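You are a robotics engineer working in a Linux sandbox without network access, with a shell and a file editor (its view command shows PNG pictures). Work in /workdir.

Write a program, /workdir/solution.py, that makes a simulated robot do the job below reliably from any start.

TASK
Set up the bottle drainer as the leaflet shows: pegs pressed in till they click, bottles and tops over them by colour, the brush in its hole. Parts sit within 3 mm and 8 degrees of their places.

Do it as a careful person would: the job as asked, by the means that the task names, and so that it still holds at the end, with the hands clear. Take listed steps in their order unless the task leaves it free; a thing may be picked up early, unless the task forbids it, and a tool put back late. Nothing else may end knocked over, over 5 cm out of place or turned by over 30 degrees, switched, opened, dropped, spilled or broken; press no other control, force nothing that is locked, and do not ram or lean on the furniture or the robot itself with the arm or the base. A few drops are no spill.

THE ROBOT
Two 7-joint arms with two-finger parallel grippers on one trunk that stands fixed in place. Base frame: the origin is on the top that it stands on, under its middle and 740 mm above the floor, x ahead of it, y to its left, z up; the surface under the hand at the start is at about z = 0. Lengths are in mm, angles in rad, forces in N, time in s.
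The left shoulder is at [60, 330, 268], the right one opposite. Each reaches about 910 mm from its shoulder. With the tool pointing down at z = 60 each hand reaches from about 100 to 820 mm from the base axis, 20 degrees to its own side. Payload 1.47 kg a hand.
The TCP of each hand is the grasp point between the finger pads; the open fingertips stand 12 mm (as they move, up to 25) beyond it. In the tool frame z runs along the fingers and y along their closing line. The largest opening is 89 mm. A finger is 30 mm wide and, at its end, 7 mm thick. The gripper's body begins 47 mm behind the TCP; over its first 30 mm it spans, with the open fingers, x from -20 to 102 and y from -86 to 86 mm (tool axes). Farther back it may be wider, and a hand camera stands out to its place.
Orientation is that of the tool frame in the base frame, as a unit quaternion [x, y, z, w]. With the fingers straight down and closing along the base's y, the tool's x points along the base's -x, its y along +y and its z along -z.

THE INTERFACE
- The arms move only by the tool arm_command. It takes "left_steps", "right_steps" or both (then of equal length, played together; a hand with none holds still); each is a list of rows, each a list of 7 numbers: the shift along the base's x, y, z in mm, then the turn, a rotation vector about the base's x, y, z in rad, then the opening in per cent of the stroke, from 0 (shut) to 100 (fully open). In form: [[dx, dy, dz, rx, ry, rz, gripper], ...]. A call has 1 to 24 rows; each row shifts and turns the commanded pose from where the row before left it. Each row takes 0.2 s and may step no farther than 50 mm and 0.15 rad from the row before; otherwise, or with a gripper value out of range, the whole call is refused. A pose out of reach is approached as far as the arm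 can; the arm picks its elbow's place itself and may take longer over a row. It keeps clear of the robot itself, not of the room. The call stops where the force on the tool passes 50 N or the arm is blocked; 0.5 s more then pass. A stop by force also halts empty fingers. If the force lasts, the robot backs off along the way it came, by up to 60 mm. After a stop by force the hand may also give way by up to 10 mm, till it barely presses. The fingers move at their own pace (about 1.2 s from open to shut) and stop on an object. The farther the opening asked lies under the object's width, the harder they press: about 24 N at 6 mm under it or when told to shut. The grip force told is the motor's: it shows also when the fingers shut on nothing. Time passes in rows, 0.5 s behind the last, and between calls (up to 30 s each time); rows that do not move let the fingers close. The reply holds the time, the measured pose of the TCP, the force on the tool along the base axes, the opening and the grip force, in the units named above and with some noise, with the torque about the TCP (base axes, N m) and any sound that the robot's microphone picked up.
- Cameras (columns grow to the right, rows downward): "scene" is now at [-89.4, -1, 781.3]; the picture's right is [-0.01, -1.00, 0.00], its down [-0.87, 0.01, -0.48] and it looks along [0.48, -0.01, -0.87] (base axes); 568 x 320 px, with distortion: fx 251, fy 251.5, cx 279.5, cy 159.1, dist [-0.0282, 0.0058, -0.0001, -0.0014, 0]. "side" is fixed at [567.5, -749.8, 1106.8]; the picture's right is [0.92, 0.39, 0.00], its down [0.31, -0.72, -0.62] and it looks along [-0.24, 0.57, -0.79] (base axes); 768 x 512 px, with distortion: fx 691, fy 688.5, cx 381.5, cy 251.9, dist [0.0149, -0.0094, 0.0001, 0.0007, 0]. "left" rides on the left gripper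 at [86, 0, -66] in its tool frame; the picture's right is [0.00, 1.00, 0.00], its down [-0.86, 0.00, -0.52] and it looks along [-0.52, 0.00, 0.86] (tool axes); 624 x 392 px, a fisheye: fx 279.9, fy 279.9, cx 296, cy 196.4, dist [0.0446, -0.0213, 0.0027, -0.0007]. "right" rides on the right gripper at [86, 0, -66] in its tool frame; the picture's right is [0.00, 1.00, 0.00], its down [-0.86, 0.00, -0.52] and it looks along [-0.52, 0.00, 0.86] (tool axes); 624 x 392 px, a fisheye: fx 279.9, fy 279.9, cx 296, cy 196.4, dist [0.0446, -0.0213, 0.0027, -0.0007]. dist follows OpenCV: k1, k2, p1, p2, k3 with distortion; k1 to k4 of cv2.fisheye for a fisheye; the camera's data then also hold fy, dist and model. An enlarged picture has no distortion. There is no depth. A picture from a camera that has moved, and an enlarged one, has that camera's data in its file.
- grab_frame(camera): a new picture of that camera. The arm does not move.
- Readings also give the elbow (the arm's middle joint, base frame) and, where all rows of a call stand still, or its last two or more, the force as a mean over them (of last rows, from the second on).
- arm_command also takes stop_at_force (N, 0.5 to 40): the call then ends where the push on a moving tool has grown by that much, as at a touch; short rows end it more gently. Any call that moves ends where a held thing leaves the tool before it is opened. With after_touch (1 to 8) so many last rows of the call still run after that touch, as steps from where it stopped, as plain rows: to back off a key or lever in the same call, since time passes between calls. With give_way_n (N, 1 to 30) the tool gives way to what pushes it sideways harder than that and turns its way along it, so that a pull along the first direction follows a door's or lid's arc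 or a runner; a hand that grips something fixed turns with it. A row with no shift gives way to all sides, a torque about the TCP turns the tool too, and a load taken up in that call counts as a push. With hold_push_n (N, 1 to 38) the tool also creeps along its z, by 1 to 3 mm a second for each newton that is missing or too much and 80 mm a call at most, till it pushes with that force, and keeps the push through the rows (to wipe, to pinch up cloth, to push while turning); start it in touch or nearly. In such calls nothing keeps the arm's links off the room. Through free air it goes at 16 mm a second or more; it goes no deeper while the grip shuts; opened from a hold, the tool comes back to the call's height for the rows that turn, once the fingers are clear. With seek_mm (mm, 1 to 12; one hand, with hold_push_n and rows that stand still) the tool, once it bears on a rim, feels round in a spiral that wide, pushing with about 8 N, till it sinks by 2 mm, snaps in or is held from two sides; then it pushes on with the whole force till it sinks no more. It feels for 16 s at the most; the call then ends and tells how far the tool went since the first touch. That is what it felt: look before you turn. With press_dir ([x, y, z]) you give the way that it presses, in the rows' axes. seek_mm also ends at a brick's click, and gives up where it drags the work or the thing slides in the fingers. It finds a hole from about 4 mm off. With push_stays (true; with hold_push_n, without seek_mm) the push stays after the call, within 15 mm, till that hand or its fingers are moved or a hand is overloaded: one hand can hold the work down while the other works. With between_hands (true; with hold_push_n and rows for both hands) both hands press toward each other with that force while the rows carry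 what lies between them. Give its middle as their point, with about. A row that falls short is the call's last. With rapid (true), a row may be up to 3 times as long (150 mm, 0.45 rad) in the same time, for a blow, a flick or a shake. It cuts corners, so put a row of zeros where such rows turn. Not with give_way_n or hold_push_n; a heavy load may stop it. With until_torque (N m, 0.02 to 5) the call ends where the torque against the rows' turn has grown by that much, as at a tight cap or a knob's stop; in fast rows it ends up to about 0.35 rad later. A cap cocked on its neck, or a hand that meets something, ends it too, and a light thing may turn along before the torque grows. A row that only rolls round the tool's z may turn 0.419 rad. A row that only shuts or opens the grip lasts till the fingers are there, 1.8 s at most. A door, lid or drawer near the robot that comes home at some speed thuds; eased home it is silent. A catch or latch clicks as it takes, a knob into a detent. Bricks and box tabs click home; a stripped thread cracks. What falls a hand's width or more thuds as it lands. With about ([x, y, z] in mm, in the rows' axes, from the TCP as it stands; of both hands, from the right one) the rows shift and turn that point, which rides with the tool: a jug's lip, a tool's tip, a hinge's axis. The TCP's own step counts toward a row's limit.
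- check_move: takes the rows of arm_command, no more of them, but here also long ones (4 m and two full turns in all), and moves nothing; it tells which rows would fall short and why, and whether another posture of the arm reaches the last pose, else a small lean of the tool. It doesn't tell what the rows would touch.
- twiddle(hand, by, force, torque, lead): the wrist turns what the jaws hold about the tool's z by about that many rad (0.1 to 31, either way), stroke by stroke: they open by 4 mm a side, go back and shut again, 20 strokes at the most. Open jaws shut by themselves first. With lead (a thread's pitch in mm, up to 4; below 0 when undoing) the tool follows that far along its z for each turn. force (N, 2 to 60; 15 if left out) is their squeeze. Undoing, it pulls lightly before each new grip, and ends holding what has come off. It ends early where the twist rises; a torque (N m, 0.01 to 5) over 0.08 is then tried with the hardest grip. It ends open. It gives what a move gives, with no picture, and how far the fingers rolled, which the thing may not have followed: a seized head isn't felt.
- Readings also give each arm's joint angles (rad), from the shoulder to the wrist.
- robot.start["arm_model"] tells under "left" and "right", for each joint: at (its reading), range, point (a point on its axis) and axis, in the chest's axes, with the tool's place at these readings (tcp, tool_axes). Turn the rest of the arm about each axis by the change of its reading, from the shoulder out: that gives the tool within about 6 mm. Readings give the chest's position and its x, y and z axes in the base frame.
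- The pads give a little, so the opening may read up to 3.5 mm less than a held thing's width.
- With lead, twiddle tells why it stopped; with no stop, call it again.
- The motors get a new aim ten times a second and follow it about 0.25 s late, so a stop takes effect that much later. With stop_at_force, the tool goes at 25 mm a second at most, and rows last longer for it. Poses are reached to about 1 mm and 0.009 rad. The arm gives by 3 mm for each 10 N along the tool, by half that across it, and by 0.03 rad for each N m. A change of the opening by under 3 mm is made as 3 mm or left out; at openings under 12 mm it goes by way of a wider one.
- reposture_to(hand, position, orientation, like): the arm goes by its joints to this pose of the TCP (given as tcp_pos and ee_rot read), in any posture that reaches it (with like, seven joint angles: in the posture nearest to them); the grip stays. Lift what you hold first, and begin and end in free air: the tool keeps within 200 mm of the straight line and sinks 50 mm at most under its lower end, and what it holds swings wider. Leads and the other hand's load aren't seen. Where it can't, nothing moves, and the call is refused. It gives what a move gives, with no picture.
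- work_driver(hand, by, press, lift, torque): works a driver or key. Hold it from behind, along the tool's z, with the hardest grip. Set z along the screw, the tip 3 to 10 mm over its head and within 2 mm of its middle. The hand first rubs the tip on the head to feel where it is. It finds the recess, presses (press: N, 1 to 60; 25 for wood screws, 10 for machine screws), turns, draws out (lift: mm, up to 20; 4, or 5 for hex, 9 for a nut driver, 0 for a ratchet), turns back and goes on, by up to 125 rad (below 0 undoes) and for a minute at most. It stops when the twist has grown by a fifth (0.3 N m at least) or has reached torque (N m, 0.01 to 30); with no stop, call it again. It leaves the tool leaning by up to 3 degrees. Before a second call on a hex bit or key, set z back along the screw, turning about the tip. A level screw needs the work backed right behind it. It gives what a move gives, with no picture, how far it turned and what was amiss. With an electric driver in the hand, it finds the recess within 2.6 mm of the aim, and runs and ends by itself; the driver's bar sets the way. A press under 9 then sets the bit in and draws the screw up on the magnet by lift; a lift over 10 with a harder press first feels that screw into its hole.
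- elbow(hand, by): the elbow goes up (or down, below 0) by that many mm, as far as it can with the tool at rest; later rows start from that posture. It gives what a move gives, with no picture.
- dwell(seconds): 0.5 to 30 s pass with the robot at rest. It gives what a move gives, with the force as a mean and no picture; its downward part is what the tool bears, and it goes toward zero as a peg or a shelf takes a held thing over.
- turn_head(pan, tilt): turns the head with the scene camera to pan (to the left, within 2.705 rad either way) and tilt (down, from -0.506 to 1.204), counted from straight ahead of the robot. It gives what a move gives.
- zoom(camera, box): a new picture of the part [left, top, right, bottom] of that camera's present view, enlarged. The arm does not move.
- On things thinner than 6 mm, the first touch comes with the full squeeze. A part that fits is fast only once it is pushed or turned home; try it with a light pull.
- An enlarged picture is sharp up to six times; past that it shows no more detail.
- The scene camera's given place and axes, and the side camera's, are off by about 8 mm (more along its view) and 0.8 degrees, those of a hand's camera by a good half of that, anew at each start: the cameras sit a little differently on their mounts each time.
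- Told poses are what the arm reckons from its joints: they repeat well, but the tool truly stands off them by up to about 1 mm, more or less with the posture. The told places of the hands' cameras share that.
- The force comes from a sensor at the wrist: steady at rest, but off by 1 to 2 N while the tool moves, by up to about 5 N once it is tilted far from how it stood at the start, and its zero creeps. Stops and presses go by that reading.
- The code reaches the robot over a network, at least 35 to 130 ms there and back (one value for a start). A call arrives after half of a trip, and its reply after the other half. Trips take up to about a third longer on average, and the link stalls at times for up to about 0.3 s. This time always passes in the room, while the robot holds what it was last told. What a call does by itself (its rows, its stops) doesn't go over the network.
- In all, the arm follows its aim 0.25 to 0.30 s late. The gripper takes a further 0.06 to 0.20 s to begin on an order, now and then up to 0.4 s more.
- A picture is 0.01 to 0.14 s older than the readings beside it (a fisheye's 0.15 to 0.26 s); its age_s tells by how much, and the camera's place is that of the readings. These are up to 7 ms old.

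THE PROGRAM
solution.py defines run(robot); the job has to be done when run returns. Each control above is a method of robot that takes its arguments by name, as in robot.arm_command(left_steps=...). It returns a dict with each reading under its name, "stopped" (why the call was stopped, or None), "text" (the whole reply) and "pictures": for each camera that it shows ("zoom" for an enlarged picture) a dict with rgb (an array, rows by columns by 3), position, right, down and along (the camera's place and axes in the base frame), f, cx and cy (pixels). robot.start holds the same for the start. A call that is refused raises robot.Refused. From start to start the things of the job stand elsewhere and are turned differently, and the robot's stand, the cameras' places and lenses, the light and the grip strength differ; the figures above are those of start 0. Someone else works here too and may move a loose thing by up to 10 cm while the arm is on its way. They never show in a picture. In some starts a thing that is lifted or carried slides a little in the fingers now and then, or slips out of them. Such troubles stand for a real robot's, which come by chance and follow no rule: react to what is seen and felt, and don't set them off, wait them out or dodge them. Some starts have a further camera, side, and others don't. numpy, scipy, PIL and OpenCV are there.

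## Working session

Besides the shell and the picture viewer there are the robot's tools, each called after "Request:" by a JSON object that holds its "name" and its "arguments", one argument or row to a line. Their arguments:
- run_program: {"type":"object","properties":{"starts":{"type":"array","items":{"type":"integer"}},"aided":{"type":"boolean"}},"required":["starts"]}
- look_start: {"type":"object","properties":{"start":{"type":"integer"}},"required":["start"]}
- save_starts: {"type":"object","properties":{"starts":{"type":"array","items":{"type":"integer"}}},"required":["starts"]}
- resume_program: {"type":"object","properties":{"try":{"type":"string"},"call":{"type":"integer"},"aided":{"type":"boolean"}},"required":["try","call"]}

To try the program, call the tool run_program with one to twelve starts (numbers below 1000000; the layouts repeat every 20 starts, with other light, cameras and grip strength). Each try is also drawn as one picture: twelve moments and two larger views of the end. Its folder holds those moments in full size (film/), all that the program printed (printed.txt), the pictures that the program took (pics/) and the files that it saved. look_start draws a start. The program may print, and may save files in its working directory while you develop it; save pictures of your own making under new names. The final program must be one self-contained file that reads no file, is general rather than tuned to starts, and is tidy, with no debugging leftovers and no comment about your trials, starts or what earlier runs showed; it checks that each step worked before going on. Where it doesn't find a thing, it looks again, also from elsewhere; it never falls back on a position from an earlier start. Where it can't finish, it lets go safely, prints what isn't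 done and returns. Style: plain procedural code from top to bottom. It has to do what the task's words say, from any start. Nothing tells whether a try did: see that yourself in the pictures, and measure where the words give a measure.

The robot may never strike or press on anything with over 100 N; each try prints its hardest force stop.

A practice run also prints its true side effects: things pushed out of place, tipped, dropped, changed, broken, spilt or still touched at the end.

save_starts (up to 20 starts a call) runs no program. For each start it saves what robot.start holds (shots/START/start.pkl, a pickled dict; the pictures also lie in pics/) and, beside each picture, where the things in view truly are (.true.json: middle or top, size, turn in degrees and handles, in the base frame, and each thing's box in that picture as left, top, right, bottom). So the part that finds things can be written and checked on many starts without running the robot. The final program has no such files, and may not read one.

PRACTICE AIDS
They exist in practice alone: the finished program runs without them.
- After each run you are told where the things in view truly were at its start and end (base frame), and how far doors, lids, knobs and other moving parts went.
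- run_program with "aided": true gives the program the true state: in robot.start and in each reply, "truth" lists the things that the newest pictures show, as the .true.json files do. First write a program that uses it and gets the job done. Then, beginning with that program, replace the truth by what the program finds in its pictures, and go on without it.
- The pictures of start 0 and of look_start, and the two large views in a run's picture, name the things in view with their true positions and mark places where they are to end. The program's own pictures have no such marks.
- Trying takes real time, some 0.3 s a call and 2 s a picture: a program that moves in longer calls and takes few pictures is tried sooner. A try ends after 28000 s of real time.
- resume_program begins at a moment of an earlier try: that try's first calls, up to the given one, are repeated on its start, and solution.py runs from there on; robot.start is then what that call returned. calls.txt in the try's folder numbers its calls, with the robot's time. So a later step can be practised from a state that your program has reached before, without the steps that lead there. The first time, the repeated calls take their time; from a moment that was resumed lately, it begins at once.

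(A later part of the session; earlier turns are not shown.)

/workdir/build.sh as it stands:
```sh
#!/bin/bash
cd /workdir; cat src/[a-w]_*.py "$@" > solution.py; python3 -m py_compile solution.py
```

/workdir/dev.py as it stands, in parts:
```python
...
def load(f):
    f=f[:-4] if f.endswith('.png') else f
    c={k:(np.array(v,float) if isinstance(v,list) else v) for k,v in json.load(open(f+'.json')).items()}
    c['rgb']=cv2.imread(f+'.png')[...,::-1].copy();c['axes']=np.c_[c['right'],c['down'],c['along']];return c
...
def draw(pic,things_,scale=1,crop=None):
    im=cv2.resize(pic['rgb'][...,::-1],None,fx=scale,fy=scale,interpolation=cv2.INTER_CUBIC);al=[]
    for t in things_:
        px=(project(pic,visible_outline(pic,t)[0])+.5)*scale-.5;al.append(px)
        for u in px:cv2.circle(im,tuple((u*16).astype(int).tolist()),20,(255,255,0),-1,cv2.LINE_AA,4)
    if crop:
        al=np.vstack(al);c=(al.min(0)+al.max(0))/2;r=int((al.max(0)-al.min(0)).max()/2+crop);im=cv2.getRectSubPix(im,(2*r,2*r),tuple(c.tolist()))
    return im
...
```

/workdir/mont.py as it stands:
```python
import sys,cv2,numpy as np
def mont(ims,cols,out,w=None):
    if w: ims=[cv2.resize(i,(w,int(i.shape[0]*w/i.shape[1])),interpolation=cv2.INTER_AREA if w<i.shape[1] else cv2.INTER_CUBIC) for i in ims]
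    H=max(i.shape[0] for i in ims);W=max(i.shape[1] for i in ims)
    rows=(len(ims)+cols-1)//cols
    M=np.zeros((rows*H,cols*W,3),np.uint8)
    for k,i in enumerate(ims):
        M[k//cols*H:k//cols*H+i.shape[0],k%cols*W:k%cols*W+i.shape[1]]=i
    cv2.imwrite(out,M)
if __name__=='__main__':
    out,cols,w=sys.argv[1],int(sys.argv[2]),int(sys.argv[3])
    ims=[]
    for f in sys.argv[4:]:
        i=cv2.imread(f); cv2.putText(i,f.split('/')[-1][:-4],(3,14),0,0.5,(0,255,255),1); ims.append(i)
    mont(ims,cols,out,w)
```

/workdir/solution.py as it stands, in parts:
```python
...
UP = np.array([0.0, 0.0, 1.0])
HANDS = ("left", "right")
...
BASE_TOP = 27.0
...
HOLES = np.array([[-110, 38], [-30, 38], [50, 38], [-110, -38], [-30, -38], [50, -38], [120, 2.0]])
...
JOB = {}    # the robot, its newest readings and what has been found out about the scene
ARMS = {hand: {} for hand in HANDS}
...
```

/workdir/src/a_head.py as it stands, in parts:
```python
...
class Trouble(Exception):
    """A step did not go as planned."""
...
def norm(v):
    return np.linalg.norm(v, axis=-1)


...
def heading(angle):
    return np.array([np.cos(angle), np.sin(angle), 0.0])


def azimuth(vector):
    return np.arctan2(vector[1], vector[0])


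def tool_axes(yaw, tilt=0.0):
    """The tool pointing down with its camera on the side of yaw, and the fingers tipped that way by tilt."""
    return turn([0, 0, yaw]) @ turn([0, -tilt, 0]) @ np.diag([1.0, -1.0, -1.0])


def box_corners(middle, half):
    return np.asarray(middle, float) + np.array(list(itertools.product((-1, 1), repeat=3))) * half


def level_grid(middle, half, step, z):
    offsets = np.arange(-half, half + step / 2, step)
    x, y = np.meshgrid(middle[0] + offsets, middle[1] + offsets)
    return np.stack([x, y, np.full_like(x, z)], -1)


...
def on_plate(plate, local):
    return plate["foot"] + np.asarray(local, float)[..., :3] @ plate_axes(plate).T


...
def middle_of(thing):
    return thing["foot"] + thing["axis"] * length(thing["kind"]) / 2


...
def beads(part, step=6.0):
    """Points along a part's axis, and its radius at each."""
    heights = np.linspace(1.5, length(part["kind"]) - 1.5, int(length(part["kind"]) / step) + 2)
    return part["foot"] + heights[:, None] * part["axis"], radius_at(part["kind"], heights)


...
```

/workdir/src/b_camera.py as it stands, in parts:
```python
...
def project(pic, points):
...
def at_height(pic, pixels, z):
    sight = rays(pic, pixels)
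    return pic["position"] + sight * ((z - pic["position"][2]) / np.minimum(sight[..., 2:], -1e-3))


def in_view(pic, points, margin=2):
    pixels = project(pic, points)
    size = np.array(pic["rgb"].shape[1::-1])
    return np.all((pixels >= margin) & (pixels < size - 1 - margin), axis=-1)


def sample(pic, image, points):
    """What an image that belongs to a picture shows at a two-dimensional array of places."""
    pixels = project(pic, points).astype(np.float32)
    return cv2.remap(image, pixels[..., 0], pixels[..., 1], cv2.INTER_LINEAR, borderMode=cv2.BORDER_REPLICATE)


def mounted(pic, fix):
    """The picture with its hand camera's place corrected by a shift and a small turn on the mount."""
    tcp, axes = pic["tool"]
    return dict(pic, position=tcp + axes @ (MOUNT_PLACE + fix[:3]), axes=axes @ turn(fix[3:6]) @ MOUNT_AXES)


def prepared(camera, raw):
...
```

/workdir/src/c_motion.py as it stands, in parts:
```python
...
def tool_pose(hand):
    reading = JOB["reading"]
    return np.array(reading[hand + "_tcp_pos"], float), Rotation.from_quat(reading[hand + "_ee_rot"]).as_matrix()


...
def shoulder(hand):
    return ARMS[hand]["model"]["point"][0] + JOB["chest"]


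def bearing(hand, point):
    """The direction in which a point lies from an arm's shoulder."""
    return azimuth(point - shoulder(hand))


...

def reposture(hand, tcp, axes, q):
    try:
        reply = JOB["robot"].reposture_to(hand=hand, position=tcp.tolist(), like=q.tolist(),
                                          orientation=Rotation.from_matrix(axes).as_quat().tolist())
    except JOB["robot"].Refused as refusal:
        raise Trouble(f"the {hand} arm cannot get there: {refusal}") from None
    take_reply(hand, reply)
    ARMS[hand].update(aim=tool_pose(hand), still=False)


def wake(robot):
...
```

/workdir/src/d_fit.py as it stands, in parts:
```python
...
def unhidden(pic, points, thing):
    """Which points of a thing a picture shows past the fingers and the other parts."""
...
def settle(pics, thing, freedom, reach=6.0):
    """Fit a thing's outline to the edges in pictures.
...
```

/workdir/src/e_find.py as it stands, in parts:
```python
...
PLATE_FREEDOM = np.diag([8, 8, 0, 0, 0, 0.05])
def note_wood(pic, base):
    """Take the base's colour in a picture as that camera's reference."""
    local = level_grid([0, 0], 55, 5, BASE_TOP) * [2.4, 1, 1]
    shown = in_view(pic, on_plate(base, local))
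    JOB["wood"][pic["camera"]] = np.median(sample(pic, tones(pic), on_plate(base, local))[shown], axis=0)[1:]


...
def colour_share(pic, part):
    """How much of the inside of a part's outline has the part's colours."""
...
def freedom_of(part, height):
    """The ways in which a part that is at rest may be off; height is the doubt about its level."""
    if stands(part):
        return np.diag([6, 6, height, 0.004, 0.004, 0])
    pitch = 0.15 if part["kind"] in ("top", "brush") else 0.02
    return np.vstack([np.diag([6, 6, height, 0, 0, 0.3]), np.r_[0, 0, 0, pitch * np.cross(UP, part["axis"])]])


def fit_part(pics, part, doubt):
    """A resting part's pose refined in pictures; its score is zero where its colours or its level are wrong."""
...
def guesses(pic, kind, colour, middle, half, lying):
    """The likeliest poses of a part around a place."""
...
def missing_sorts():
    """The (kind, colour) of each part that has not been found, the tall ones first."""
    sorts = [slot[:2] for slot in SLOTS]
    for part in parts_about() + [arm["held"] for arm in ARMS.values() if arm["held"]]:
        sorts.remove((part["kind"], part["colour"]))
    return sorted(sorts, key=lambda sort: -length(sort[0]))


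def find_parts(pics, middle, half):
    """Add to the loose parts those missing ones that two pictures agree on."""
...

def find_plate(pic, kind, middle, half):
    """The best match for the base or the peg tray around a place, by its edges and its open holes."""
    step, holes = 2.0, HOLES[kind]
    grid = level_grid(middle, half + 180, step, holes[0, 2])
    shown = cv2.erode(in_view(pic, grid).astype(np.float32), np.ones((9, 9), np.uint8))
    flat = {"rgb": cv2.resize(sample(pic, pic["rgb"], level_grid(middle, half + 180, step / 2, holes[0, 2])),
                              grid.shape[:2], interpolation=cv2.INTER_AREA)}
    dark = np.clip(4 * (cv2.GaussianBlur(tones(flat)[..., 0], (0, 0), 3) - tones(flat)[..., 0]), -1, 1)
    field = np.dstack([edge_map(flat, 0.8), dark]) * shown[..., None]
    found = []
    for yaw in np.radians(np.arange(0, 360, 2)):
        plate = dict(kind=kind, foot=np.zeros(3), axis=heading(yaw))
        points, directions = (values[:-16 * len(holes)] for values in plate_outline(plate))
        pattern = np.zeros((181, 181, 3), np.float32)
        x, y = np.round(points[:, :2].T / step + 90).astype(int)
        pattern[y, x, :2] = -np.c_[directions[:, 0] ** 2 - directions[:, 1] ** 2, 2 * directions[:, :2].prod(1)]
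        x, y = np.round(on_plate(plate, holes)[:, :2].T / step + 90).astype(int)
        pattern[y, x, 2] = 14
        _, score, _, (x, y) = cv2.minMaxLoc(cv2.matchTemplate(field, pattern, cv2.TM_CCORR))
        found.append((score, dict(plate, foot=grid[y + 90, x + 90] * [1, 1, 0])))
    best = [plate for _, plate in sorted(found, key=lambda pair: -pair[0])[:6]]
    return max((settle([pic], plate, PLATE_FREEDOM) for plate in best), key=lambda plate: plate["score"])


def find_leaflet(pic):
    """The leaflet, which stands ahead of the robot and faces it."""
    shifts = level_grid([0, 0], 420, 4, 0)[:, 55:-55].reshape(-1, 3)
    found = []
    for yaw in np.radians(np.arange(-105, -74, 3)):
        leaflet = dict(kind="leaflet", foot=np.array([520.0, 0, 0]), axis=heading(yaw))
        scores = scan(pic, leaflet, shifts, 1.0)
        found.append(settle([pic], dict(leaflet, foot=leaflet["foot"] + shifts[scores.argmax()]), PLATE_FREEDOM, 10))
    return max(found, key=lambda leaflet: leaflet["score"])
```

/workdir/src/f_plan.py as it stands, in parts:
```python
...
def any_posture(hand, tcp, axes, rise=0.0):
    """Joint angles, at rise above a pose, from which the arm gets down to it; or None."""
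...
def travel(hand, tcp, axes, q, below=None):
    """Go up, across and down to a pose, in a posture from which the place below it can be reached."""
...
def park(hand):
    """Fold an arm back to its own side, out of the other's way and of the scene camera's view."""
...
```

View /workdir/tmp/m.png

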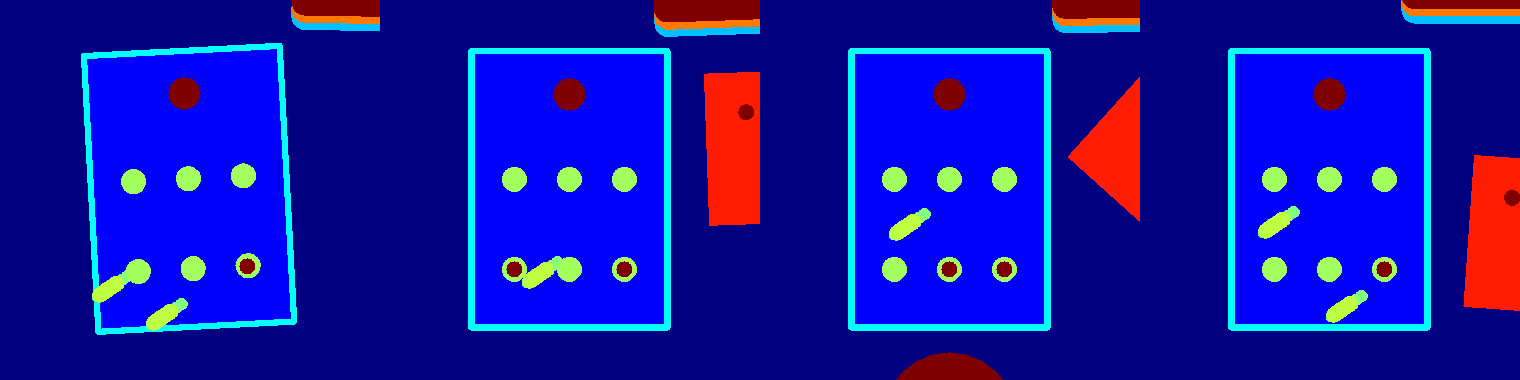

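View /workdir/tmp/m2.png

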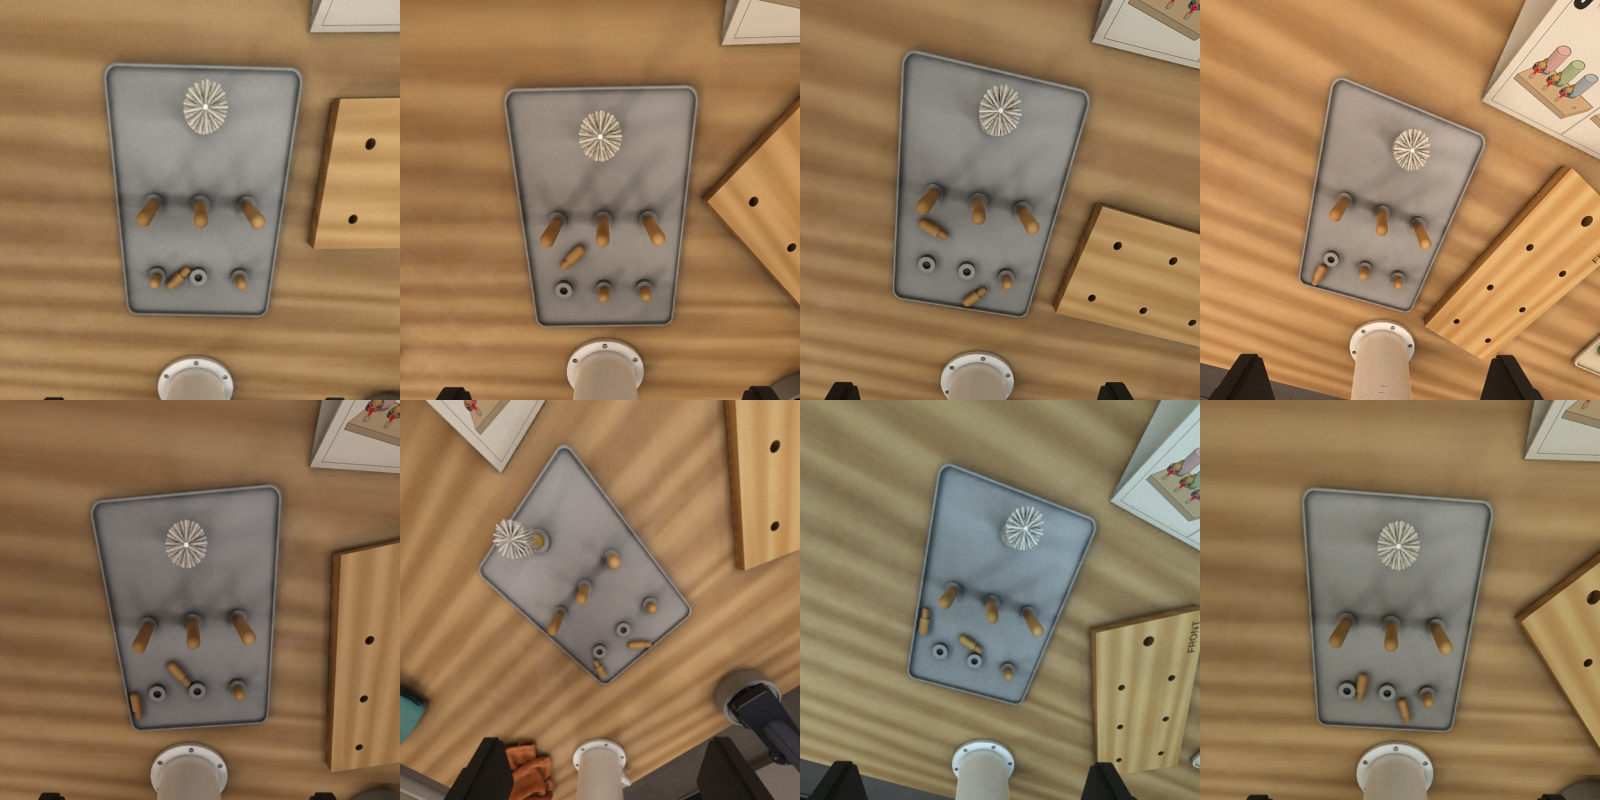

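```bash
cd /workdir && python3 - <<'EOF'
import re
p='src/e_find.py';s=open(p).read()
s=s.replace('''def find_plate(pic, kind, middle, half):
    """The best match for the base or the peg tray around a place, by its edges and its open holes."""
''','''def find_plate(pic, kind, middle, half):
    """The best match for the base or the peg tray around a place, by its edges and its open holes."""
    yaws = azimuth(JOB[kind]["axis"]) + np.radians(range(-60, 61, 2)) if kind in JOB else np.radians(range(0, 360, 2))
''').replace("for yaw in np.radians(np.arange(0, 360, 2)):","for yaw in yaws:")
open(p,'w').write(s)
EOF
cat > src/g_look.py <<'EOF'
# ---------------------------------------------------------------- looking about

SEARCH_PLACES = [(330, 300), (330, -300), (140, -200), (140, 200), (140, -480), (140, 480), (330, 0), (500, 400),
                 (500, -400), (330, 560), (330, -560), (480, 0)]


def arrive(hand, tcp, axes, q, below=None):
    """Travel to a pose and tell whether the arm got there; if not, that pose is not tried again."""
    held = ARMS[hand]["held"]
    try:
        travel(hand, tcp, axes, q, below)
    except Trouble:
        if held and not ARMS[hand]["held"]:
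            raise
        JOB["barred"].append((hand, tcp if below is None else below, axes))
        return False
    return True


def look_from(hand, tcp, yaw):
    q = any_posture(hand, tcp, tool_axes(yaw))
    return q is not None and arrive(hand, tcp, tool_axes(yaw), q)


def hole_centre(pic, place):
    """The middle of the dark disc that an open hole of the base makes near a place, or None."""
    patch = level_grid(place, 14, 0.2, BASE_TOP)
    red = sample(pic, pic["rgb"][..., 0].astype(np.float32), patch)
    _, _, stats, centres = cv2.connectedComponentsWithStats((red < 0.62 * np.median(red)).astype(np.uint8))
    for (_, _, wide, high, area), centre in zip(stats[1:], centres[1:]):
        size = 0.4 * np.sqrt(area / np.pi)
        if 9 < size < 17 and 0.2 * max(wide, high) < size + 1.2 and in_view(pic, patch).all():
            return patch[0, 0] + [*(0.2 * centre), 0]
    return None


def follow_plate(pic, kind, least=0.6):
    """Bring a known plate's pose up to date from a picture; tell whether it was seen."""
    plate = settle([pic], JOB[kind], PLATE_FREEDOM)
    if plate["score"] < 0.8:
        found = find_plate(pic, kind, JOB[kind]["foot"], 120)
        plate = found if found["score"] > plate["score"] + 0.03 else plate
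    if plate["score"] > least:
        JOB[kind] = plate
    return plate["score"] > least


def view_scene():
    """Find the base and the leaflet roughly, with the head's camera."""
    robot = JOB["robot"]
    for hand in HANDS:
        park(hand)
    for pan, y in ((0, 0), (0.3, 200), (-0.3, -200)):
        robot.turn_head(pan=pan, tilt=1.065)
        JOB["lenses"]["scene"] = prepared("scene", robot.grab_frame(camera="scene")["pictures"]["scene"])
        middle = np.array([300.0, y, 0])
        JOB.pop("base", None)
        JOB["base"] = find_plate(photo("scene", box_corners(middle, [260, 220, 0])), "base", middle, 200)
        if JOB["base"]["score"] > 0.65:
            JOB["leaflet"] = find_leaflet(JOB["lenses"]["scene"])
            return
    raise Trouble("the base is not to be seen")


def calibrate(hand):
    """Fit a hand camera's mount, and the base, to the holes as seen from four sides; tell whether they agree."""
    seen = []
    for along, height, yaw in ((70, 300, -1.8), (-50, 200, -0.6), (50, 200, 0.6), (-70, 300, 1.8)):
        if look_from(hand, on_plate(JOB["base"], [along, 0, height]), bearing(hand, JOB["base"]["foot"]) + yaw):
            pic = photo(hand, on_plate(JOB["base"], CORNERS["base"]), 12)
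            follow_plate(pic, "base", 0.4)
            centres = [(hole, hole_centre(pic, on_plate(JOB["base"], hole))) for hole in HOLES["base"]]
            seen += [(pic, hole, project(pic, centre)) for hole, centre in centres if centre is not None]
    if len(seen) < 16:
        return False

    def base_at(x):
        return dict(JOB["base"], foot=np.array([*x[6:8], 0]), axis=heading(x[8]))

    def misfit(x):
        return np.ravel([(at_height(mounted(pic, x), pixel, BASE_TOP) - on_plate(base_at(x), hole))[:2]
                         for pic, hole, pixel in seen])

    fit = least_squares(misfit, [*ARMS[hand]["fix"], *JOB["base"]["foot"][:2], azimuth(JOB["base"]["axis"])],
                        x_scale=[1, 1, 1, 0.003, 0.003, 0.003, 1, 1, 0.003], loss="soft_l1", f_scale=0.3)
    if fit.fun.std() > 0.45:
        return False
    ARMS[hand]["fix"], JOB["base"] = fit.x[:6], base_at(fit.x)
    note_wood(mounted(seen[0][0], fit.x), JOB["base"])
    return True


def forget(part):
    JOB["loose"] = [known for known in JOB["loose"] if known is not part]


def two_views(place, aside=0.0):
    """Pictures of the table around a place from two sides."""
    for hand in sorted(HANDS, key=lambda hand: norm(place - shoulder(hand)) - 60 * (not ARMS[hand]["parked"])):
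        pics = []
        for offset in (0.5, -0.5, -1.4, 1.4, 2.3, -2.3):
            yaw = bearing(hand, place) + aside + offset
            if look_from(hand, np.array([*place[:2], 330]) + 110 * heading(yaw), yaw):
                pics.append(photo(hand, box_corners([*place[:2], 30], [200, 200, 0])))
            if len(pics) == 2:
                return pics
    return []


def look_at(place, aside=0.0):
    """Bring what is known about the things around a place up to date."""
    pics = two_views(place, aside)
    for kind in ("base", "tray"):
        if pics and kind in JOB and in_view(pics[0], on_plate(JOB[kind], CORNERS[kind] * 0.7)).all():
            follow_plate(pics[0], kind)
    for part in JOB["loose"] if pics else []:
        if all(unhidden(pic, beads(part)[0], part).mean() > 0.7 for pic in pics):
            forget(part)
            part = fit_part(pics, part, 1)
            JOB["loose"] += [part] * int(part["score"] > 0.55)
    if pics:
        find_parts(pics, place, 200)
    pegs = [middle_of(part) for part in JOB["loose"] if part["colour"] == "peg" and norm(part["foot"] - place) < 250]
    if pics and pegs and "tray" not in JOB:
        tray = max((find_plate(pic, "tray", np.mean(pegs, axis=0), 120) for pic in pics), key=lambda t: t["score"])
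        if tray["score"] > 0.6:
            JOB["tray"] = tray


def search(rounds):
    """Look for the missing parts: first where one went missing, then all over the table, round after round."""
    hints, JOB["hints"] = JOB["hints"], []
    places = [np.array([*place[:2], 0.0]) for place in hints + SEARCH_PLACES]
    for aside, place in itertools.product((0, 1.6, -1.6)[:rounds], places):
        if missing_sorts():
            look_at(place, aside)


def survey():
    """Find the base, the leaflet and all parts, and get both hand cameras calibrated."""
    view_scene()
    rough = JOB["base"]["foot"]
    for hand in ("right", "left"):
        if not any(calibrate(hand) for _ in range(3)):
            raise Trouble(f"the {hand} camera does not make out the base's holes")
    if norm(JOB["base"]["foot"] - rough) < 30:
        JOB["leaflet"]["foot"] = JOB["leaflet"]["foot"] + JOB["base"]["foot"] - rough
    search(2)


EOF
cat > src/x_dbg.py <<'EOF'


import pickle,time
np.set_printoptions(precision=1,suppress=True,linewidth=200)
DBG={'n':0,'pics':[]}
def now_(): return '%5.0f'%JOB['reading']['time']
def brief(t):
    if isinstance(t,dict) and 'kind' in t: return '%s %s m%s a%s s%.2f'%(t.get('colour','')[:2],t['kind'],middle_of(t).round(1),(t['axis']*100).round(),t.get('score',0))
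    if isinstance(t,np.ndarray) and t.shape==(3,3): return 'yaw%.0f/t%.0f'%(np.degrees(azimuth(np.cross(UP,t[:,1]))),np.degrees(np.arctan2(t[2,0],-t[2,2])))
    if isinstance(t,dict): return '{}'
    if isinstance(t,(list,tuple)): return '('+','.join(brief(x) for x in t)+')'
    if isinstance(t,float): return '%.1f'%t
    return str(t)
def trace(name,args=True,res=True):
    f=globals()[name]
    def g(*a,**k):
        try: r=f(*a,**k)
        except Trouble as e: print(now_(),name,brief(a) if args else '','RAISED',e);raise
        print(now_(),name,brief(a) if args else '','->',brief(r) if res else '');return r
    globals()[name]=g
_verdict=verdict
def verdict(h,p):
    t=_verdict(h,p)
    if 'short' in t: print(now_(),'verdict',t[:400].replace('\n',' | '))
    return t
_photo=photo
def photo(*a,**k):
    p=_photo(*a,**k);DBG['n']+=1
    st={k:JOB[k] for k in('base','tray','leaflet','loose','filled','wood') if k in JOB}
    q={k:v for k,v in p.items() if k!='rgb'};q['png']=cv2.imencode('.png',p['rgb'])[1]
    pickle.dump((q,st),open('p%03d.pkl'%DBG['n'],'wb'));print(now_(),'photo',DBG['n'],a[0]);return p
_take=take_reply
def take_reply(h,r):
    if r.get('heard') or r.get('stopped'): print('%5.0f'%r['time'],'  !',r.get('heard'),str(r['stopped'])[:90],np.array(r[h+'_tcp_pos']),np.array(r[h+'_force']))
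    return _take(h,r)
_lsq=least_squares
def least_squares(*a,**k):
    s=_lsq(*a,**k);print('calib n',len(s.fun)//2,'std %.2f'%s.fun.std(),s.x[:3],s.x[3:6]*1000);return s
_look=look_at
def look_at(*a):
    _look(*a);print(now_(),'look_at',brief(a),'missing',missing_sorts())
for n_ in('reposture','arrive','follow_plate','find_plate','find_leaflet'): trace(n_)
EOF
cat > src/x1.py <<'EOF'
def run(robot):
    wake(robot);survey()
    for p in JOB['loose']+[JOB['base'],JOB.get('tray')]: print(brief(p))
    pickle.dump({k:JOB[k] for k in('base','tray','leaflet','loose','filled','wood') if k in JOB},open('job.pkl','wb'))
    for h in HANDS: park(h)
EOF
./build.sh src/x_dbg.py src/x1.py
```

```text
(no output)
```

Request:
{"name": "run_program", "arguments": {
  "starts": [0,3,19]
}}

```text
start 0: the program ran to its end; ended at 182 s after 86 calls; force stops 0; side effects: none; picture: runs/014_start0/film.png
truly, at the start (base frame, mm): drainer base middle [294.0, -50.0, 14.0], turned -176.0 degrees; pink baby bottle middle [347.0, -344.0, 57.0], turned -78.0 degrees; pink bottle top middle [414.0, -239.0, 30.0], turned -78.0 degrees; green baby bottle middle [433.0, -325.0, 57.0], turned -78.0 degrees; green bottle top middle [214.0, -265.0, 30.0], turned -129.0 degrees; blue baby bottle middle [241.0, -365.0, 57.0], turned 169.0 degrees; blue bottle top middle [328.0, -258.0, 30.0], turned -78.0 degrees; teat brush middle [446.0, 292.0, 79.0], turned -87.0 degrees; long peg middle [358.0, 343.0, 54.0], turned -87.0 degrees; long peg middle [361.0, 288.0, 54.0], turned -87.0 degrees; long peg middle [363.0, 233.0, 54.0], turned -87.0 degrees; short peg middle [253.0, 364.0, 11.0], turned -19.0 degrees; short peg middle [225.0, 310.0, 11.0], turned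 104.0 degrees; short peg middle [273.0, 229.0, 24.0], turned -87.0 degrees; drainer leaflet middle [615.0, -38.0, 133.0], turned -91.0 degrees; grey tray middle [351.0, 288.0, 13.0], turned -87.0 degrees
truly, at the end (base frame, mm): drainer base middle [294.0, -50.0, 14.0], turned -176.0 degrees; pink baby bottle middle [347.0, -344.0, 57.0], turned -78.0 degrees; pink bottle top middle [414.0, -239.0, 30.0], turned -78.0 degrees; green baby bottle middle [433.0, -325.0, 57.0], turned -78.0 degrees; green bottle top middle [214.0, -265.0, 30.0], turned -129.0 degrees; blue baby bottle middle [241.0, -365.0, 57.0], turned 169.0 degrees; blue bottle top middle [328.0, -258.0, 30.0], turned -78.0 degrees; teat brush middle [446.0, 292.0, 79.0], turned -87.0 degrees; long peg middle [358.0, 343.0, 54.0], turned -87.0 degrees; long peg middle [361.0, 288.0, 54.0], turned -87.0 degrees; long peg middle [363.0, 233.0, 54.0], turned -87.0 degrees; short peg middle [253.0, 364.0, 11.0], turned -19.0 degrees; short peg middle [225.0, 310.0, 11.0], turned 104.0 degrees; short peg middle [273.0, 229.0, 24.0], turned -87.0 degrees; glass brush middle [350.0, -785.0, 99.0], turned -90.0 degrees; orange t-shirt middle [159.0, 714.0, 32.0], its own corners (two of the hem, then the upper outer ends) [[71.0, 706.0, 2.0], [144.0, 719.0, 1.0], [204.0, 616.0, 1.0], [100.0, 790.0, 1.0]], the middle of its top edge [246.0, 691.0, 2.0], 21% lying open
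 ],yaw87/t0,[ 1.2 -0.8 -0.   2.4  0.   1.5 -0.3]) -> True
  114 photo 14 right
  118 arrive (right,[ 235.5 -145.4  330. ],yaw30/t0,[ 0.8 -0.8 -0.   2.4 -0.   1.5  0.3]) -> True
  118 photo 15 right
  118 look_at ([ 140. -200.    0.],0) missing [('short peg', 'peg'), ('short peg', 'peg'), ('short peg', 'peg')]
  126 reposture (right,[ 120. -690.  380.],yaw100/t0,[-0.1 -0.8 -0.8  2.  -0.6  1.7 -2.6]) -> None
  133 arrive (left,[235.5 145.5 330. ],yaw-30/t0,[ 0.8 -0.8  0.   2.4  0.   1.5  0.3]) -> True
  133 photo 16 left
  138 arrive (left,[145.7  90.1 330. ],yaw-87/t0,[ 1.2 -0.8  0.   2.4  0.   1.5 -0.3]) -> True
  138 photo 17 left
  138 follow_plate ({},tray) -> True
  138 look_at ([140. 200.   0.],0) missing [('short peg', 'peg')]
  143 reposture (left,[120. 690. 380.],yaw-100/t0,[-0.1 -0.8 -0.8  2.  -0.6  1.7 -2.6]) -> None
  151 arrive (right,[ 232.  -540.3  330. ],yaw-33/t0,[-0.9 -0.7 -0.   2.4  0.   1.5 -0.3]) -> True
  151 photo 18 right
  155 arrive (right,[ 138.9 -590.   330. ],yaw-91/t0,[-1.3 -0.7 -0.   2.4 -0.   1.5  0.3]) -> True
  155 photo 19 right
  155 look_at ([ 140. -480.    0.],0) missing [('short peg', 'peg')]
  162 reposture (right,[ 120. -690.  380.],yaw100/t0,[-0.1 -0.8 -0.8  2.  -0.6  1.7 -2.6]) -> None
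  170 arrive (left,[138.9 590.  330. ],yaw91/t0,[-1.3 -0.7  0.   2.4  0.   1.5  0.3]) -> True
  170 photo 20 left
  175 arrive (left,[231.9 540.4 330. ],yaw33/t0,[-0.9 -0.7  0.   2.4  0.   1.5 -0.3]) -> True
  175 photo 21 left
  175 follow_plate ({},tray) -> True
  175 look_at ([140. 480.   0.],0) missing []
ye brush m[445.7 291.9  75. ] a[ -0.  -0. 100.] s0.93
pe long peg m[358.4 343.4  53.5] a[ -0.  -0. 100.] s0.93
pi bottle m[ 346.4 -343.8   57. ] a[  0.   1. 100.] s0.90
gr bottle m[ 432.6 -325.5   57. ] a[ -0.   0. 100.] s0.93
pi top m[ 414.7 -239.5   29.6] a[ -0.   0. 100.] s0.88
gr top m[ 213.4 -265.1   29.6] a[  0.   0. 100.] s0.87
bl top m[ 327.9 -258.5   29.6] a[  0.   0. 100.] s0.86
pe long peg m[361.3 287.9  53.5] a[ -0.   0. 100.] s0.99
pe long peg m[363.7 232.9  53.5] a[ -0.   0. 100.] s1.00
bl bottle m[ 241.4 -365.7   57. ] a[ -0.   0. 100.] s0.83
pe short peg m[273.  227.8  24. ] a[ -0.   0. 100.] s0.72
pe short peg m[224.4 310.1  10.9] a[-25.  97.   0.] s0.84
pe short peg m[253.6 363.3  10.9] a[ 93. -37.   0.] s0.80
 base m[293.6 -50.    0. ] a[-100.   -6.    0.] s0.84
 tray m[349.7 288.3   0. ] a[   4. -100.    0.] s0.93
  182 reposture (left,[120. 690. 380.],yaw-100/t0,[-0.1 -0.8 -0.8  2.  -0.6  1.7 -2.6]) -> None

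start 3: the program crashed; ended at 14 s after 13 calls; force stops 0; side effects: none; picture: runs/014_start3/film.png
truly, at the start (base frame, mm): drainer base middle [288.0, 90.0, 14.0], turned -94.0 degrees; pink baby bottle middle [357.0, -258.0, 57.0], turned -84.0 degrees; pink bottle top middle [436.0, -161.0, 30.0], turned -84.0 degrees; green baby bottle middle [445.0, -249.0, 57.0], turned -84.0 degrees; green bottle top middle [261.0, -179.0, 30.0], turned -84.0 degrees; blue baby bottle middle [101.0, -231.0, 53.0], turned 35.0 degrees; blue bottle top middle [348.0, -170.0, 30.0], turned -84.0 degrees; teat brush middle [435.0, 380.0, 79.0], turned -90.0 degrees; long peg middle [350.0, 435.0, 54.0], turned -90.0 degrees; long peg middle [350.0, 380.0, 54.0], turned -90.0 degrees; long peg middle [350.0, 325.0, 54.0], turned -90.0 degrees; short peg middle [307.0, 431.0, 11.0], turned -110.0 degrees; short peg middle [223.0, 363.0, 11.0], turned -42.0 degrees; short peg middle [260.0, 325.0, 24.0], turned -90.0 degrees; grey tray middle [340.0, 380.0, 13.0], turned -90.0 degrees; drainer leaflet middle [615.0, 85.0, 133.0], turned -90.0 degrees
truly, at the end (base frame, mm): drainer base middle [288.0, 90.0, 14.0], turned -94.0 degrees; pink baby bottle middle [357.0, -258.0, 57.0], turned -84.0 degrees; pink bottle top middle [436.0, -161.0, 30.0], turned -84.0 degrees; green baby bottle middle [445.0, -249.0, 57.0], turned -84.0 degrees; green bottle top middle [261.0, -179.0, 30.0], turned -84.0 degrees; blue baby bottle middle [101.0, -231.0, 53.0], turned 35.0 degrees; blue bottle top middle [348.0, -170.0, 30.0], turned -84.0 degrees; teat brush middle [435.0, 380.0, 79.0], turned -90.0 degrees; long peg middle [350.0, 435.0, 54.0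], turned -90.0 degrees; long peg middle [350.0, 380.0, 54.0], turned -90.0 degrees; long peg middle [350.0, 325.0, 54.0], turned -90.0 degrees; short peg middle [307.0, 431.0, 11.0], turned -110.0 degrees; short peg middle [223.0, 363.0, 11.0], turned -42.0 degrees; short peg middle [260.0, 325.0, 24.0], turned -90.0 degrees; glass brush middle [350.0, -685.0, 99.0], turned -90.0 degrees; steel beaker middle [265.0, -685.0, 57.0], turned -90.0 degrees
    3 reposture (left,[120. 690. 380.],yaw-100/t0,[-0.1 -0.8 -0.8  2.  -0.6  1.7 -2.6]) -> None
    6 reposture (right,[ 120. -690.  380.],yaw100/t0,[-0.1 -0.8 -0.8  2.  -0.6  1.7 -2.6]) -> None
    6 photo 1 scene
    6 find_plate ({},base,[300.   0.   0.],200) ->  base m[283.4  82.6   0. ] a[  -7. -100.    0.] s0.58
    6 photo 2 scene
    6 find_plate ({},base,[300. 200.   0.],200) ->  base m[285.7  80.9   0. ] a[  -7. -100.    0.] s0.63
    6 photo 3 scene
    6 find_plate ({},base,[ 300. -200.    0.],200) ->  base m[273.9  -2.4   0. ] a[  -7. -100.    0.] s0.47
Traceback (most recent call last):
  File "solution.py", line 1195, in run
    wake(robot);survey()
                ~~~~~~^^
  File "solution.py", line 1142, in survey
    view_scene()
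    ~~~~~~~~~~^^
  File "solution.py", line 1063, in view_scene
    raise Trouble("the base is not to be seen")
<run_path>.Trouble: the base is not to be seen

start 19: the program ran to its end; ended at 177 s after 81 calls; force stops 0; side effects: none; picture: runs/014_start19/film.png
truly, at the start (base frame, mm): drainer base middle [249.0, 32.0, 14.0], turned 42.0 degrees; pink baby bottle middle [290.0, -304.0, 57.0], turned -90.0 degrees; pink bottle top middle [378.0, -216.0, 30.0], turned -90.0 degrees; green baby bottle middle [378.0, -304.0, 57.0], turned -90.0 degrees; green bottle top middle [58.0, -226.0, 26.0], turned -87.0 degrees; blue baby bottle middle [206.0, -333.0, 57.0], turned -141.0 degrees; blue bottle top middle [290.0, -216.0, 30.0], turned -90.0 degrees; teat brush middle [385.0, 337.0, 79.0], turned -92.0 degrees; long peg middle [302.0, 396.0, 54.0], turned -92.0 degrees; long peg middle [300.0, 341.0, 54.0], turned -92.0 degrees; long peg middle [297.0, 286.0, 54.0], turned -92.0 degrees; short peg middle [216.0, 380.0, 11.0], turned 168.0 degrees; short peg middle [181.0, 319.0, 11.0], turned -163.0 degrees; short peg middle [207.0, 290.0, 24.0], turned -92.0 degrees; drainer leaflet middle [555.0, 2.0, 133.0], turned -90.0 degrees; grey tray middle [290.0, 341.0, 13.0], turned -92.0 degrees
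truly, at the end (base frame, mm): drainer base middle [249.0, 32.0, 14.0], turned 42.0 degrees; pink baby bottle middle [290.0, -304.0, 57.0], turned -90.0 degrees; pink bottle top middle [378.0, -216.0, 30.0], turned -90.0 degrees; green baby bottle middle [378.0, -304.0, 57.0], turned -90.0 degrees; green bottle top middle [58.0, -226.0, 26.0], turned -87.0 degrees; blue baby bottle middle [206.0, -333.0, 57.0], turned -141.0 degrees; blue bottle top middle [290.0, -216.0, 30.0], turned -90.0 degrees; teat brush middle [385.0, 337.0, 79.0], turned -92.0 degrees; long peg middle [302.0, 396.0, 54.0], turned -92.0 degrees; long peg middle [300.0, 341.0, 54.0], turned -92.0 degrees; long peg middle [297.0, 286.0, 54.0], turned -92.0 degrees; short peg middle [216.0, 380.0, 11.0], turned 168.0 degrees; short peg middle [181.0, 319.0, 11.0], turned -163.0 degrees; short peg middle [207.0, 290.0, 24.0], turned -92.0 degrees; glass brush middle [300.0, -735.0, 99.0], turned -90.0 degrees; steel beaker middle [215.0, -735.0, 57.0], turned -90.0 degrees
99 find_plate ({},tray,[259.9 343.9  36.5],120) ->  tray m[291.3 341.    0. ] a[  -4. -100.    0.] s0.97
   99 find_plate ({},tray,[259.9 343.9  36.5],120) ->  tray m[291.3 339.9   0. ] a[  -4. -100.    0.] s0.95
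   99 look_at ([330. 300.   0.],0) missing [('bottle', 'pink'), ('bottle', 'green'), ('bottle', 'blue'), ('top', 'pink'), ('top', 'green'), ('top', 'blue'), ('short peg', 'peg')]
  111 reposture (left,[120. 690. 380.],yaw-100/t0,[-0.1 -0.8 -0.8  2.  -0.6  1.7 -2.6]) -> None
  119 arrive (right,[ 420.1 -236.9  330. ],yaw35/t0,[ 0.3 -0.4  0.   2.1 -0.   1.4 -0.4]) -> True
  119 photo 16 right
  124 arrive (right,[ 431.8 -341.8  330. ],yaw-22/t0,[-0.  -0.4  0.   2.1 -0.   1.4  0.4]) -> True
  124 photo 17 right
  124 look_at ([ 330. -300.    0.],0) missing [('top', 'green'), ('short peg', 'peg')]
  145 arrive (right,[145.7 -90.1 330. ],yaw87/t0,[ 1.2 -0.8  0.   2.4  0.   1.5 -0.3]) -> True
  145 photo 18 right
  149 arrive (right,[ 235.5 -145.4  330. ],yaw30/t0,[ 0.8 -0.8  0.   2.4 -0.   1.5  0.3]) -> True
  149 photo 19 right
  149 look_at ([ 140. -200.    0.],0) missing [('short peg', 'peg')]
  159 reposture (right,[ 120. -690.  380.],yaw100/t0,[-0.1 -0.8 -0.8  2.  -0.6  1.7 -2.6]) -> None
  166 arrive (left,[235.5 145.4 330. ],yaw-30/t0,[ 0.8 -0.8  0.   2.4  0.   1.5  0.3]) -> True
  166 photo 20 left
  171 arrive (left,[145.7  90.1 330. ],yaw-87/t0,[ 1.2 -0.8  0.   2.4  0.   1.5 -0.3]) -> True
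  171 photo 21 left
  171 follow_plate ({},base) -> True
  171 follow_plate ({},tray) -> True
  171 look_at ([140. 200.   0.],0) missing []
pe long peg m[302.4 395.4  53.5] a[ -0.  -0. 100.] s0.89
pi bottle m[ 290.1 -304.2   57. ] a[ -0.  -0. 100.] s0.88
gr bottle m[ 378.4 -304.2   57. ] a[ -0.  -0. 100.] s0.85
bl bottle m[ 205.9 -333.1   57. ] a[ -0.  -0. 100.] s0.87
pi top m[ 378.4 -216.2   29.6] a[ -0.  -0. 100.] s0.95
bl top m[ 290.3 -216.3   29.6] a[  0.   0. 100.] s0.86
gr top m[  58.  -225.9   25.7] a[  0.   0. 100.] s0.83
ye brush m[385. 336.  79.] a[ -0.   0. 100.] s0.97
pe long peg m[297.9 285.3  53.5] a[ -0.   0. 100.] s0.96
pe long peg m[300.3 340.4  53.5] a[  0.   0. 100.] s0.79
pe short peg m[180.9 318.6  10.9] a[-94. -34.  -1.] s0.79
pe short peg m[217.1 379.4  11. ] a[ 97. -23.   1.] s0.74
pe short peg m[207.9 289.1  24. ] a[ -0.  -0. 100.] s0.97
 base m[249.1  31.2   0. ] a[74. 67.  0.] s0.95
 tray m[290.4 339.4   0. ] a[  -4. -100.    0.] s0.96
  177 reposture (left,[120. 690. 380.],yaw-100/t0,[-0.1 -0.8 -0.8  2.  -0.6  1.7 -2.6]) -> None
```

```bash
cd /workdir && python3 - <<'EOF'
s=open('src/x_dbg.py').read()
s=s.replace("DBG={'n':0,'pics':[]}\n","DBG={'n':0,'pics':[]}\n_print=print;LOG=open('log.txt','w',buffering=1)\ndef print(*a,**k): _print(*a,**k,file=LOG)\n")
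open('src/x_dbg.py','w').write(s)
open('dev.py','a').write('''
def snap(run,n,state=True):
    q,st=pickle.load(open(glob.glob(f'/workdir/runs/{run}*/p{n:03d}.pkl')[0] if '/' not in run else f'{run}/p{n:03d}.pkl','rb'));q['rgb']=cv2.imdecode(q.pop('png'),1)
    if state: JOB.clear();JOB.update(st)
    return q
def brief(t): return '%s %s m%s a%s s%.2f'%(t.get('colour','')[:2],t['kind'],middle_of(t).round(1),(t['axis']*100).round(),t.get('score',0))
''')
EOF
grep -E "look_at|calib|photo 1[0-3]" runs/014_start0/printed.txt | cut -c1-200; cat > t10.py <<'EOF'
from dev import *
ims=[]
for run,ns,place in (('014_start0',(10,11),(330,300)),('014_start0',(16,17),(140,200)),('014_start19',(14,15),(330,300))):
    pics=[snap(run,n) for n in ns];J=pickle.load(open(f'runs/{run}/job.pkl','rb'));JOB['loose']=[p for p in J['loose'] if p['kind']!='short peg']
    S=[p for p in J['loose'] if p['kind']=='short peg'];place=np.array([*place,0.])
    G=[g for pic in pics for ly in (0,1) for g in guesses(pic,'short peg','peg',place,200,ly)]
    for p in S:
        f=settle(pics,p,freedom_of(p,3));g=min(G,key=lambda g:norm(g['foot']-p['foot'])+norm(middle_of(g)-middle_of(p)))
        print(run,ns,brief(f),[round(colour_share(q,f),2) for q in pics],[round(unhidden(q,beads(f)[0],f).mean(),2) for q in pics],'| guess',brief(g),'%.2f'%fit_part(pics,g,3)['score'])
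    ims+=[draw(q,S) for q in pics]
mont(ims,3,'tmp/m.png',560)
EOF
python3 t10.py
```

```text
calib n 27 std 0.07 [-0.5 -0.  -2. ] [ 5.3 -5.4  8.5]
calib n 27 std 0.04 [-3.3  2.8  1.9] [-0.2  0.3  5.9]
   63 photo 10 left
   68 photo 11 left
   68 look_at ([330. 300.   0.],0) missing [('bottle', 'pink'), ('bottle', 'green'), ('bottle', 'blue'), ('top', 'pink'), ('top', 'green'), ('top', 'blue'), ('short peg', 'peg'), ('short peg', 'peg'),
   88 photo 12 right
   92 photo 13 right
   92 look_at ([ 330. -300.    0.],0) missing [('short peg', 'peg'), ('short peg', 'peg'), ('short peg', 'peg')]
  118 look_at ([ 140. -200.    0.],0) missing [('short peg', 'peg'), ('short peg', 'peg'), ('short peg', 'peg')]
  138 look_at ([140. 200.   0.],0) missing [('short peg', 'peg')]
  155 look_at ([ 140. -480.    0.],0) missing [('short peg', 'peg')]
  175 look_at ([140. 480.   0.],0) missing []
014_start0 (10, 11) pe short peg m[273.2 229.6  24.3] a[ -0.   0. 100.] s0.99 [np.float32(0.23), np.float32(0.2)] [np.float64(1.0), np.float64(1.0)] | guess pe short peg m[272. 228.  22.] a[  0.   0. 100.] s0.00 0.00
014_start0 (10, 11) pe short peg m[224.3 310.9  11.5] a[-25.  97.  -0.] s0.78 [np.float32(0.26), np.float32(0.31)] [np.float64(1.0), np.float64(1.0)] | guess pe short peg m[223.  312.1   8.9] a[-26.  97.   0.] s0.00 0.00
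014_start0 (10, 11) pe short peg m[253.7 364.7  11.5] a[ 94. -35.   0.] s0.80 [np.float32(0.4), np.float32(0.24)] [np.float64(1.0), np.float64(1.0)] | guess pe short peg m[252.1 365.    8.9] a[ 97. -26.   0.] s0.00 0.00
014_start0 (16, 17) pe short peg m[273.7 228.8  24.3] a[ -0.   0. 100.] s1.00 [np.float32(0.49), np.float32(0.51)] [np.float64(1.0), np.float64(1.0)] | guess pe short peg m[274. 228.  26.] a[  0.   0. 100.] s0.00 1.00
014_start0 (16, 17) pe short peg m[225.2 309.7  11.6] a[-27.  96.  -0.] s0.90 [np.float32(0.68), np.float32(0.34)] [np.float64(1.0), np.float64(1.0)] | guess pe short peg m[225.  310.1  12.9] a[-26.  97.   0.] s0.00 0.90
014_start0 (16, 17) pe short peg m[253.8 363.9  11.6] a[ 92. -39.   0.] s0.66 [np.float32(0.3), np.float32(0.0)] [np.float64(1.0), np.float64(1.0)] | guess pe short peg m[254.1 363.   12.9] a[ 97. -26.   0.] s0.00 0.00
014_start19 (14, 15) pe short peg m[181.1 318.9  10.3] a[-96. -28.  -1.] s0.91 [np.float32(0.55), np.float32(0.3)] [np.float64(1.0), np.float64(1.0)] | guess pe short peg m[179.9 319.    8.9] a[-97. -26.   0.] s0.00 0.90
014_start19 (14, 15) pe short peg m[217.7 379.7  10.4] a[ 98. -20.   1.] s0.80 [np.float32(0.69), np.float32(0.5)] [np.float64(1.0), np.float64(1.0)] | guess pe short peg m[216.1 379.    8.9] a[ 97. -26.   0.] s0.00 0.80
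014_start19 (14, 15) pe short peg m[208.  289.2  23.9] a[ -0.  -0. 100.] s0.99 [np.float32(0.34), np.float32(0.21)] [np.float64(1.0), np.float64(1.0)] | guess pe short peg m[206. 290.  22.] a[  0.   0. 100.] s0.00 0.00
```

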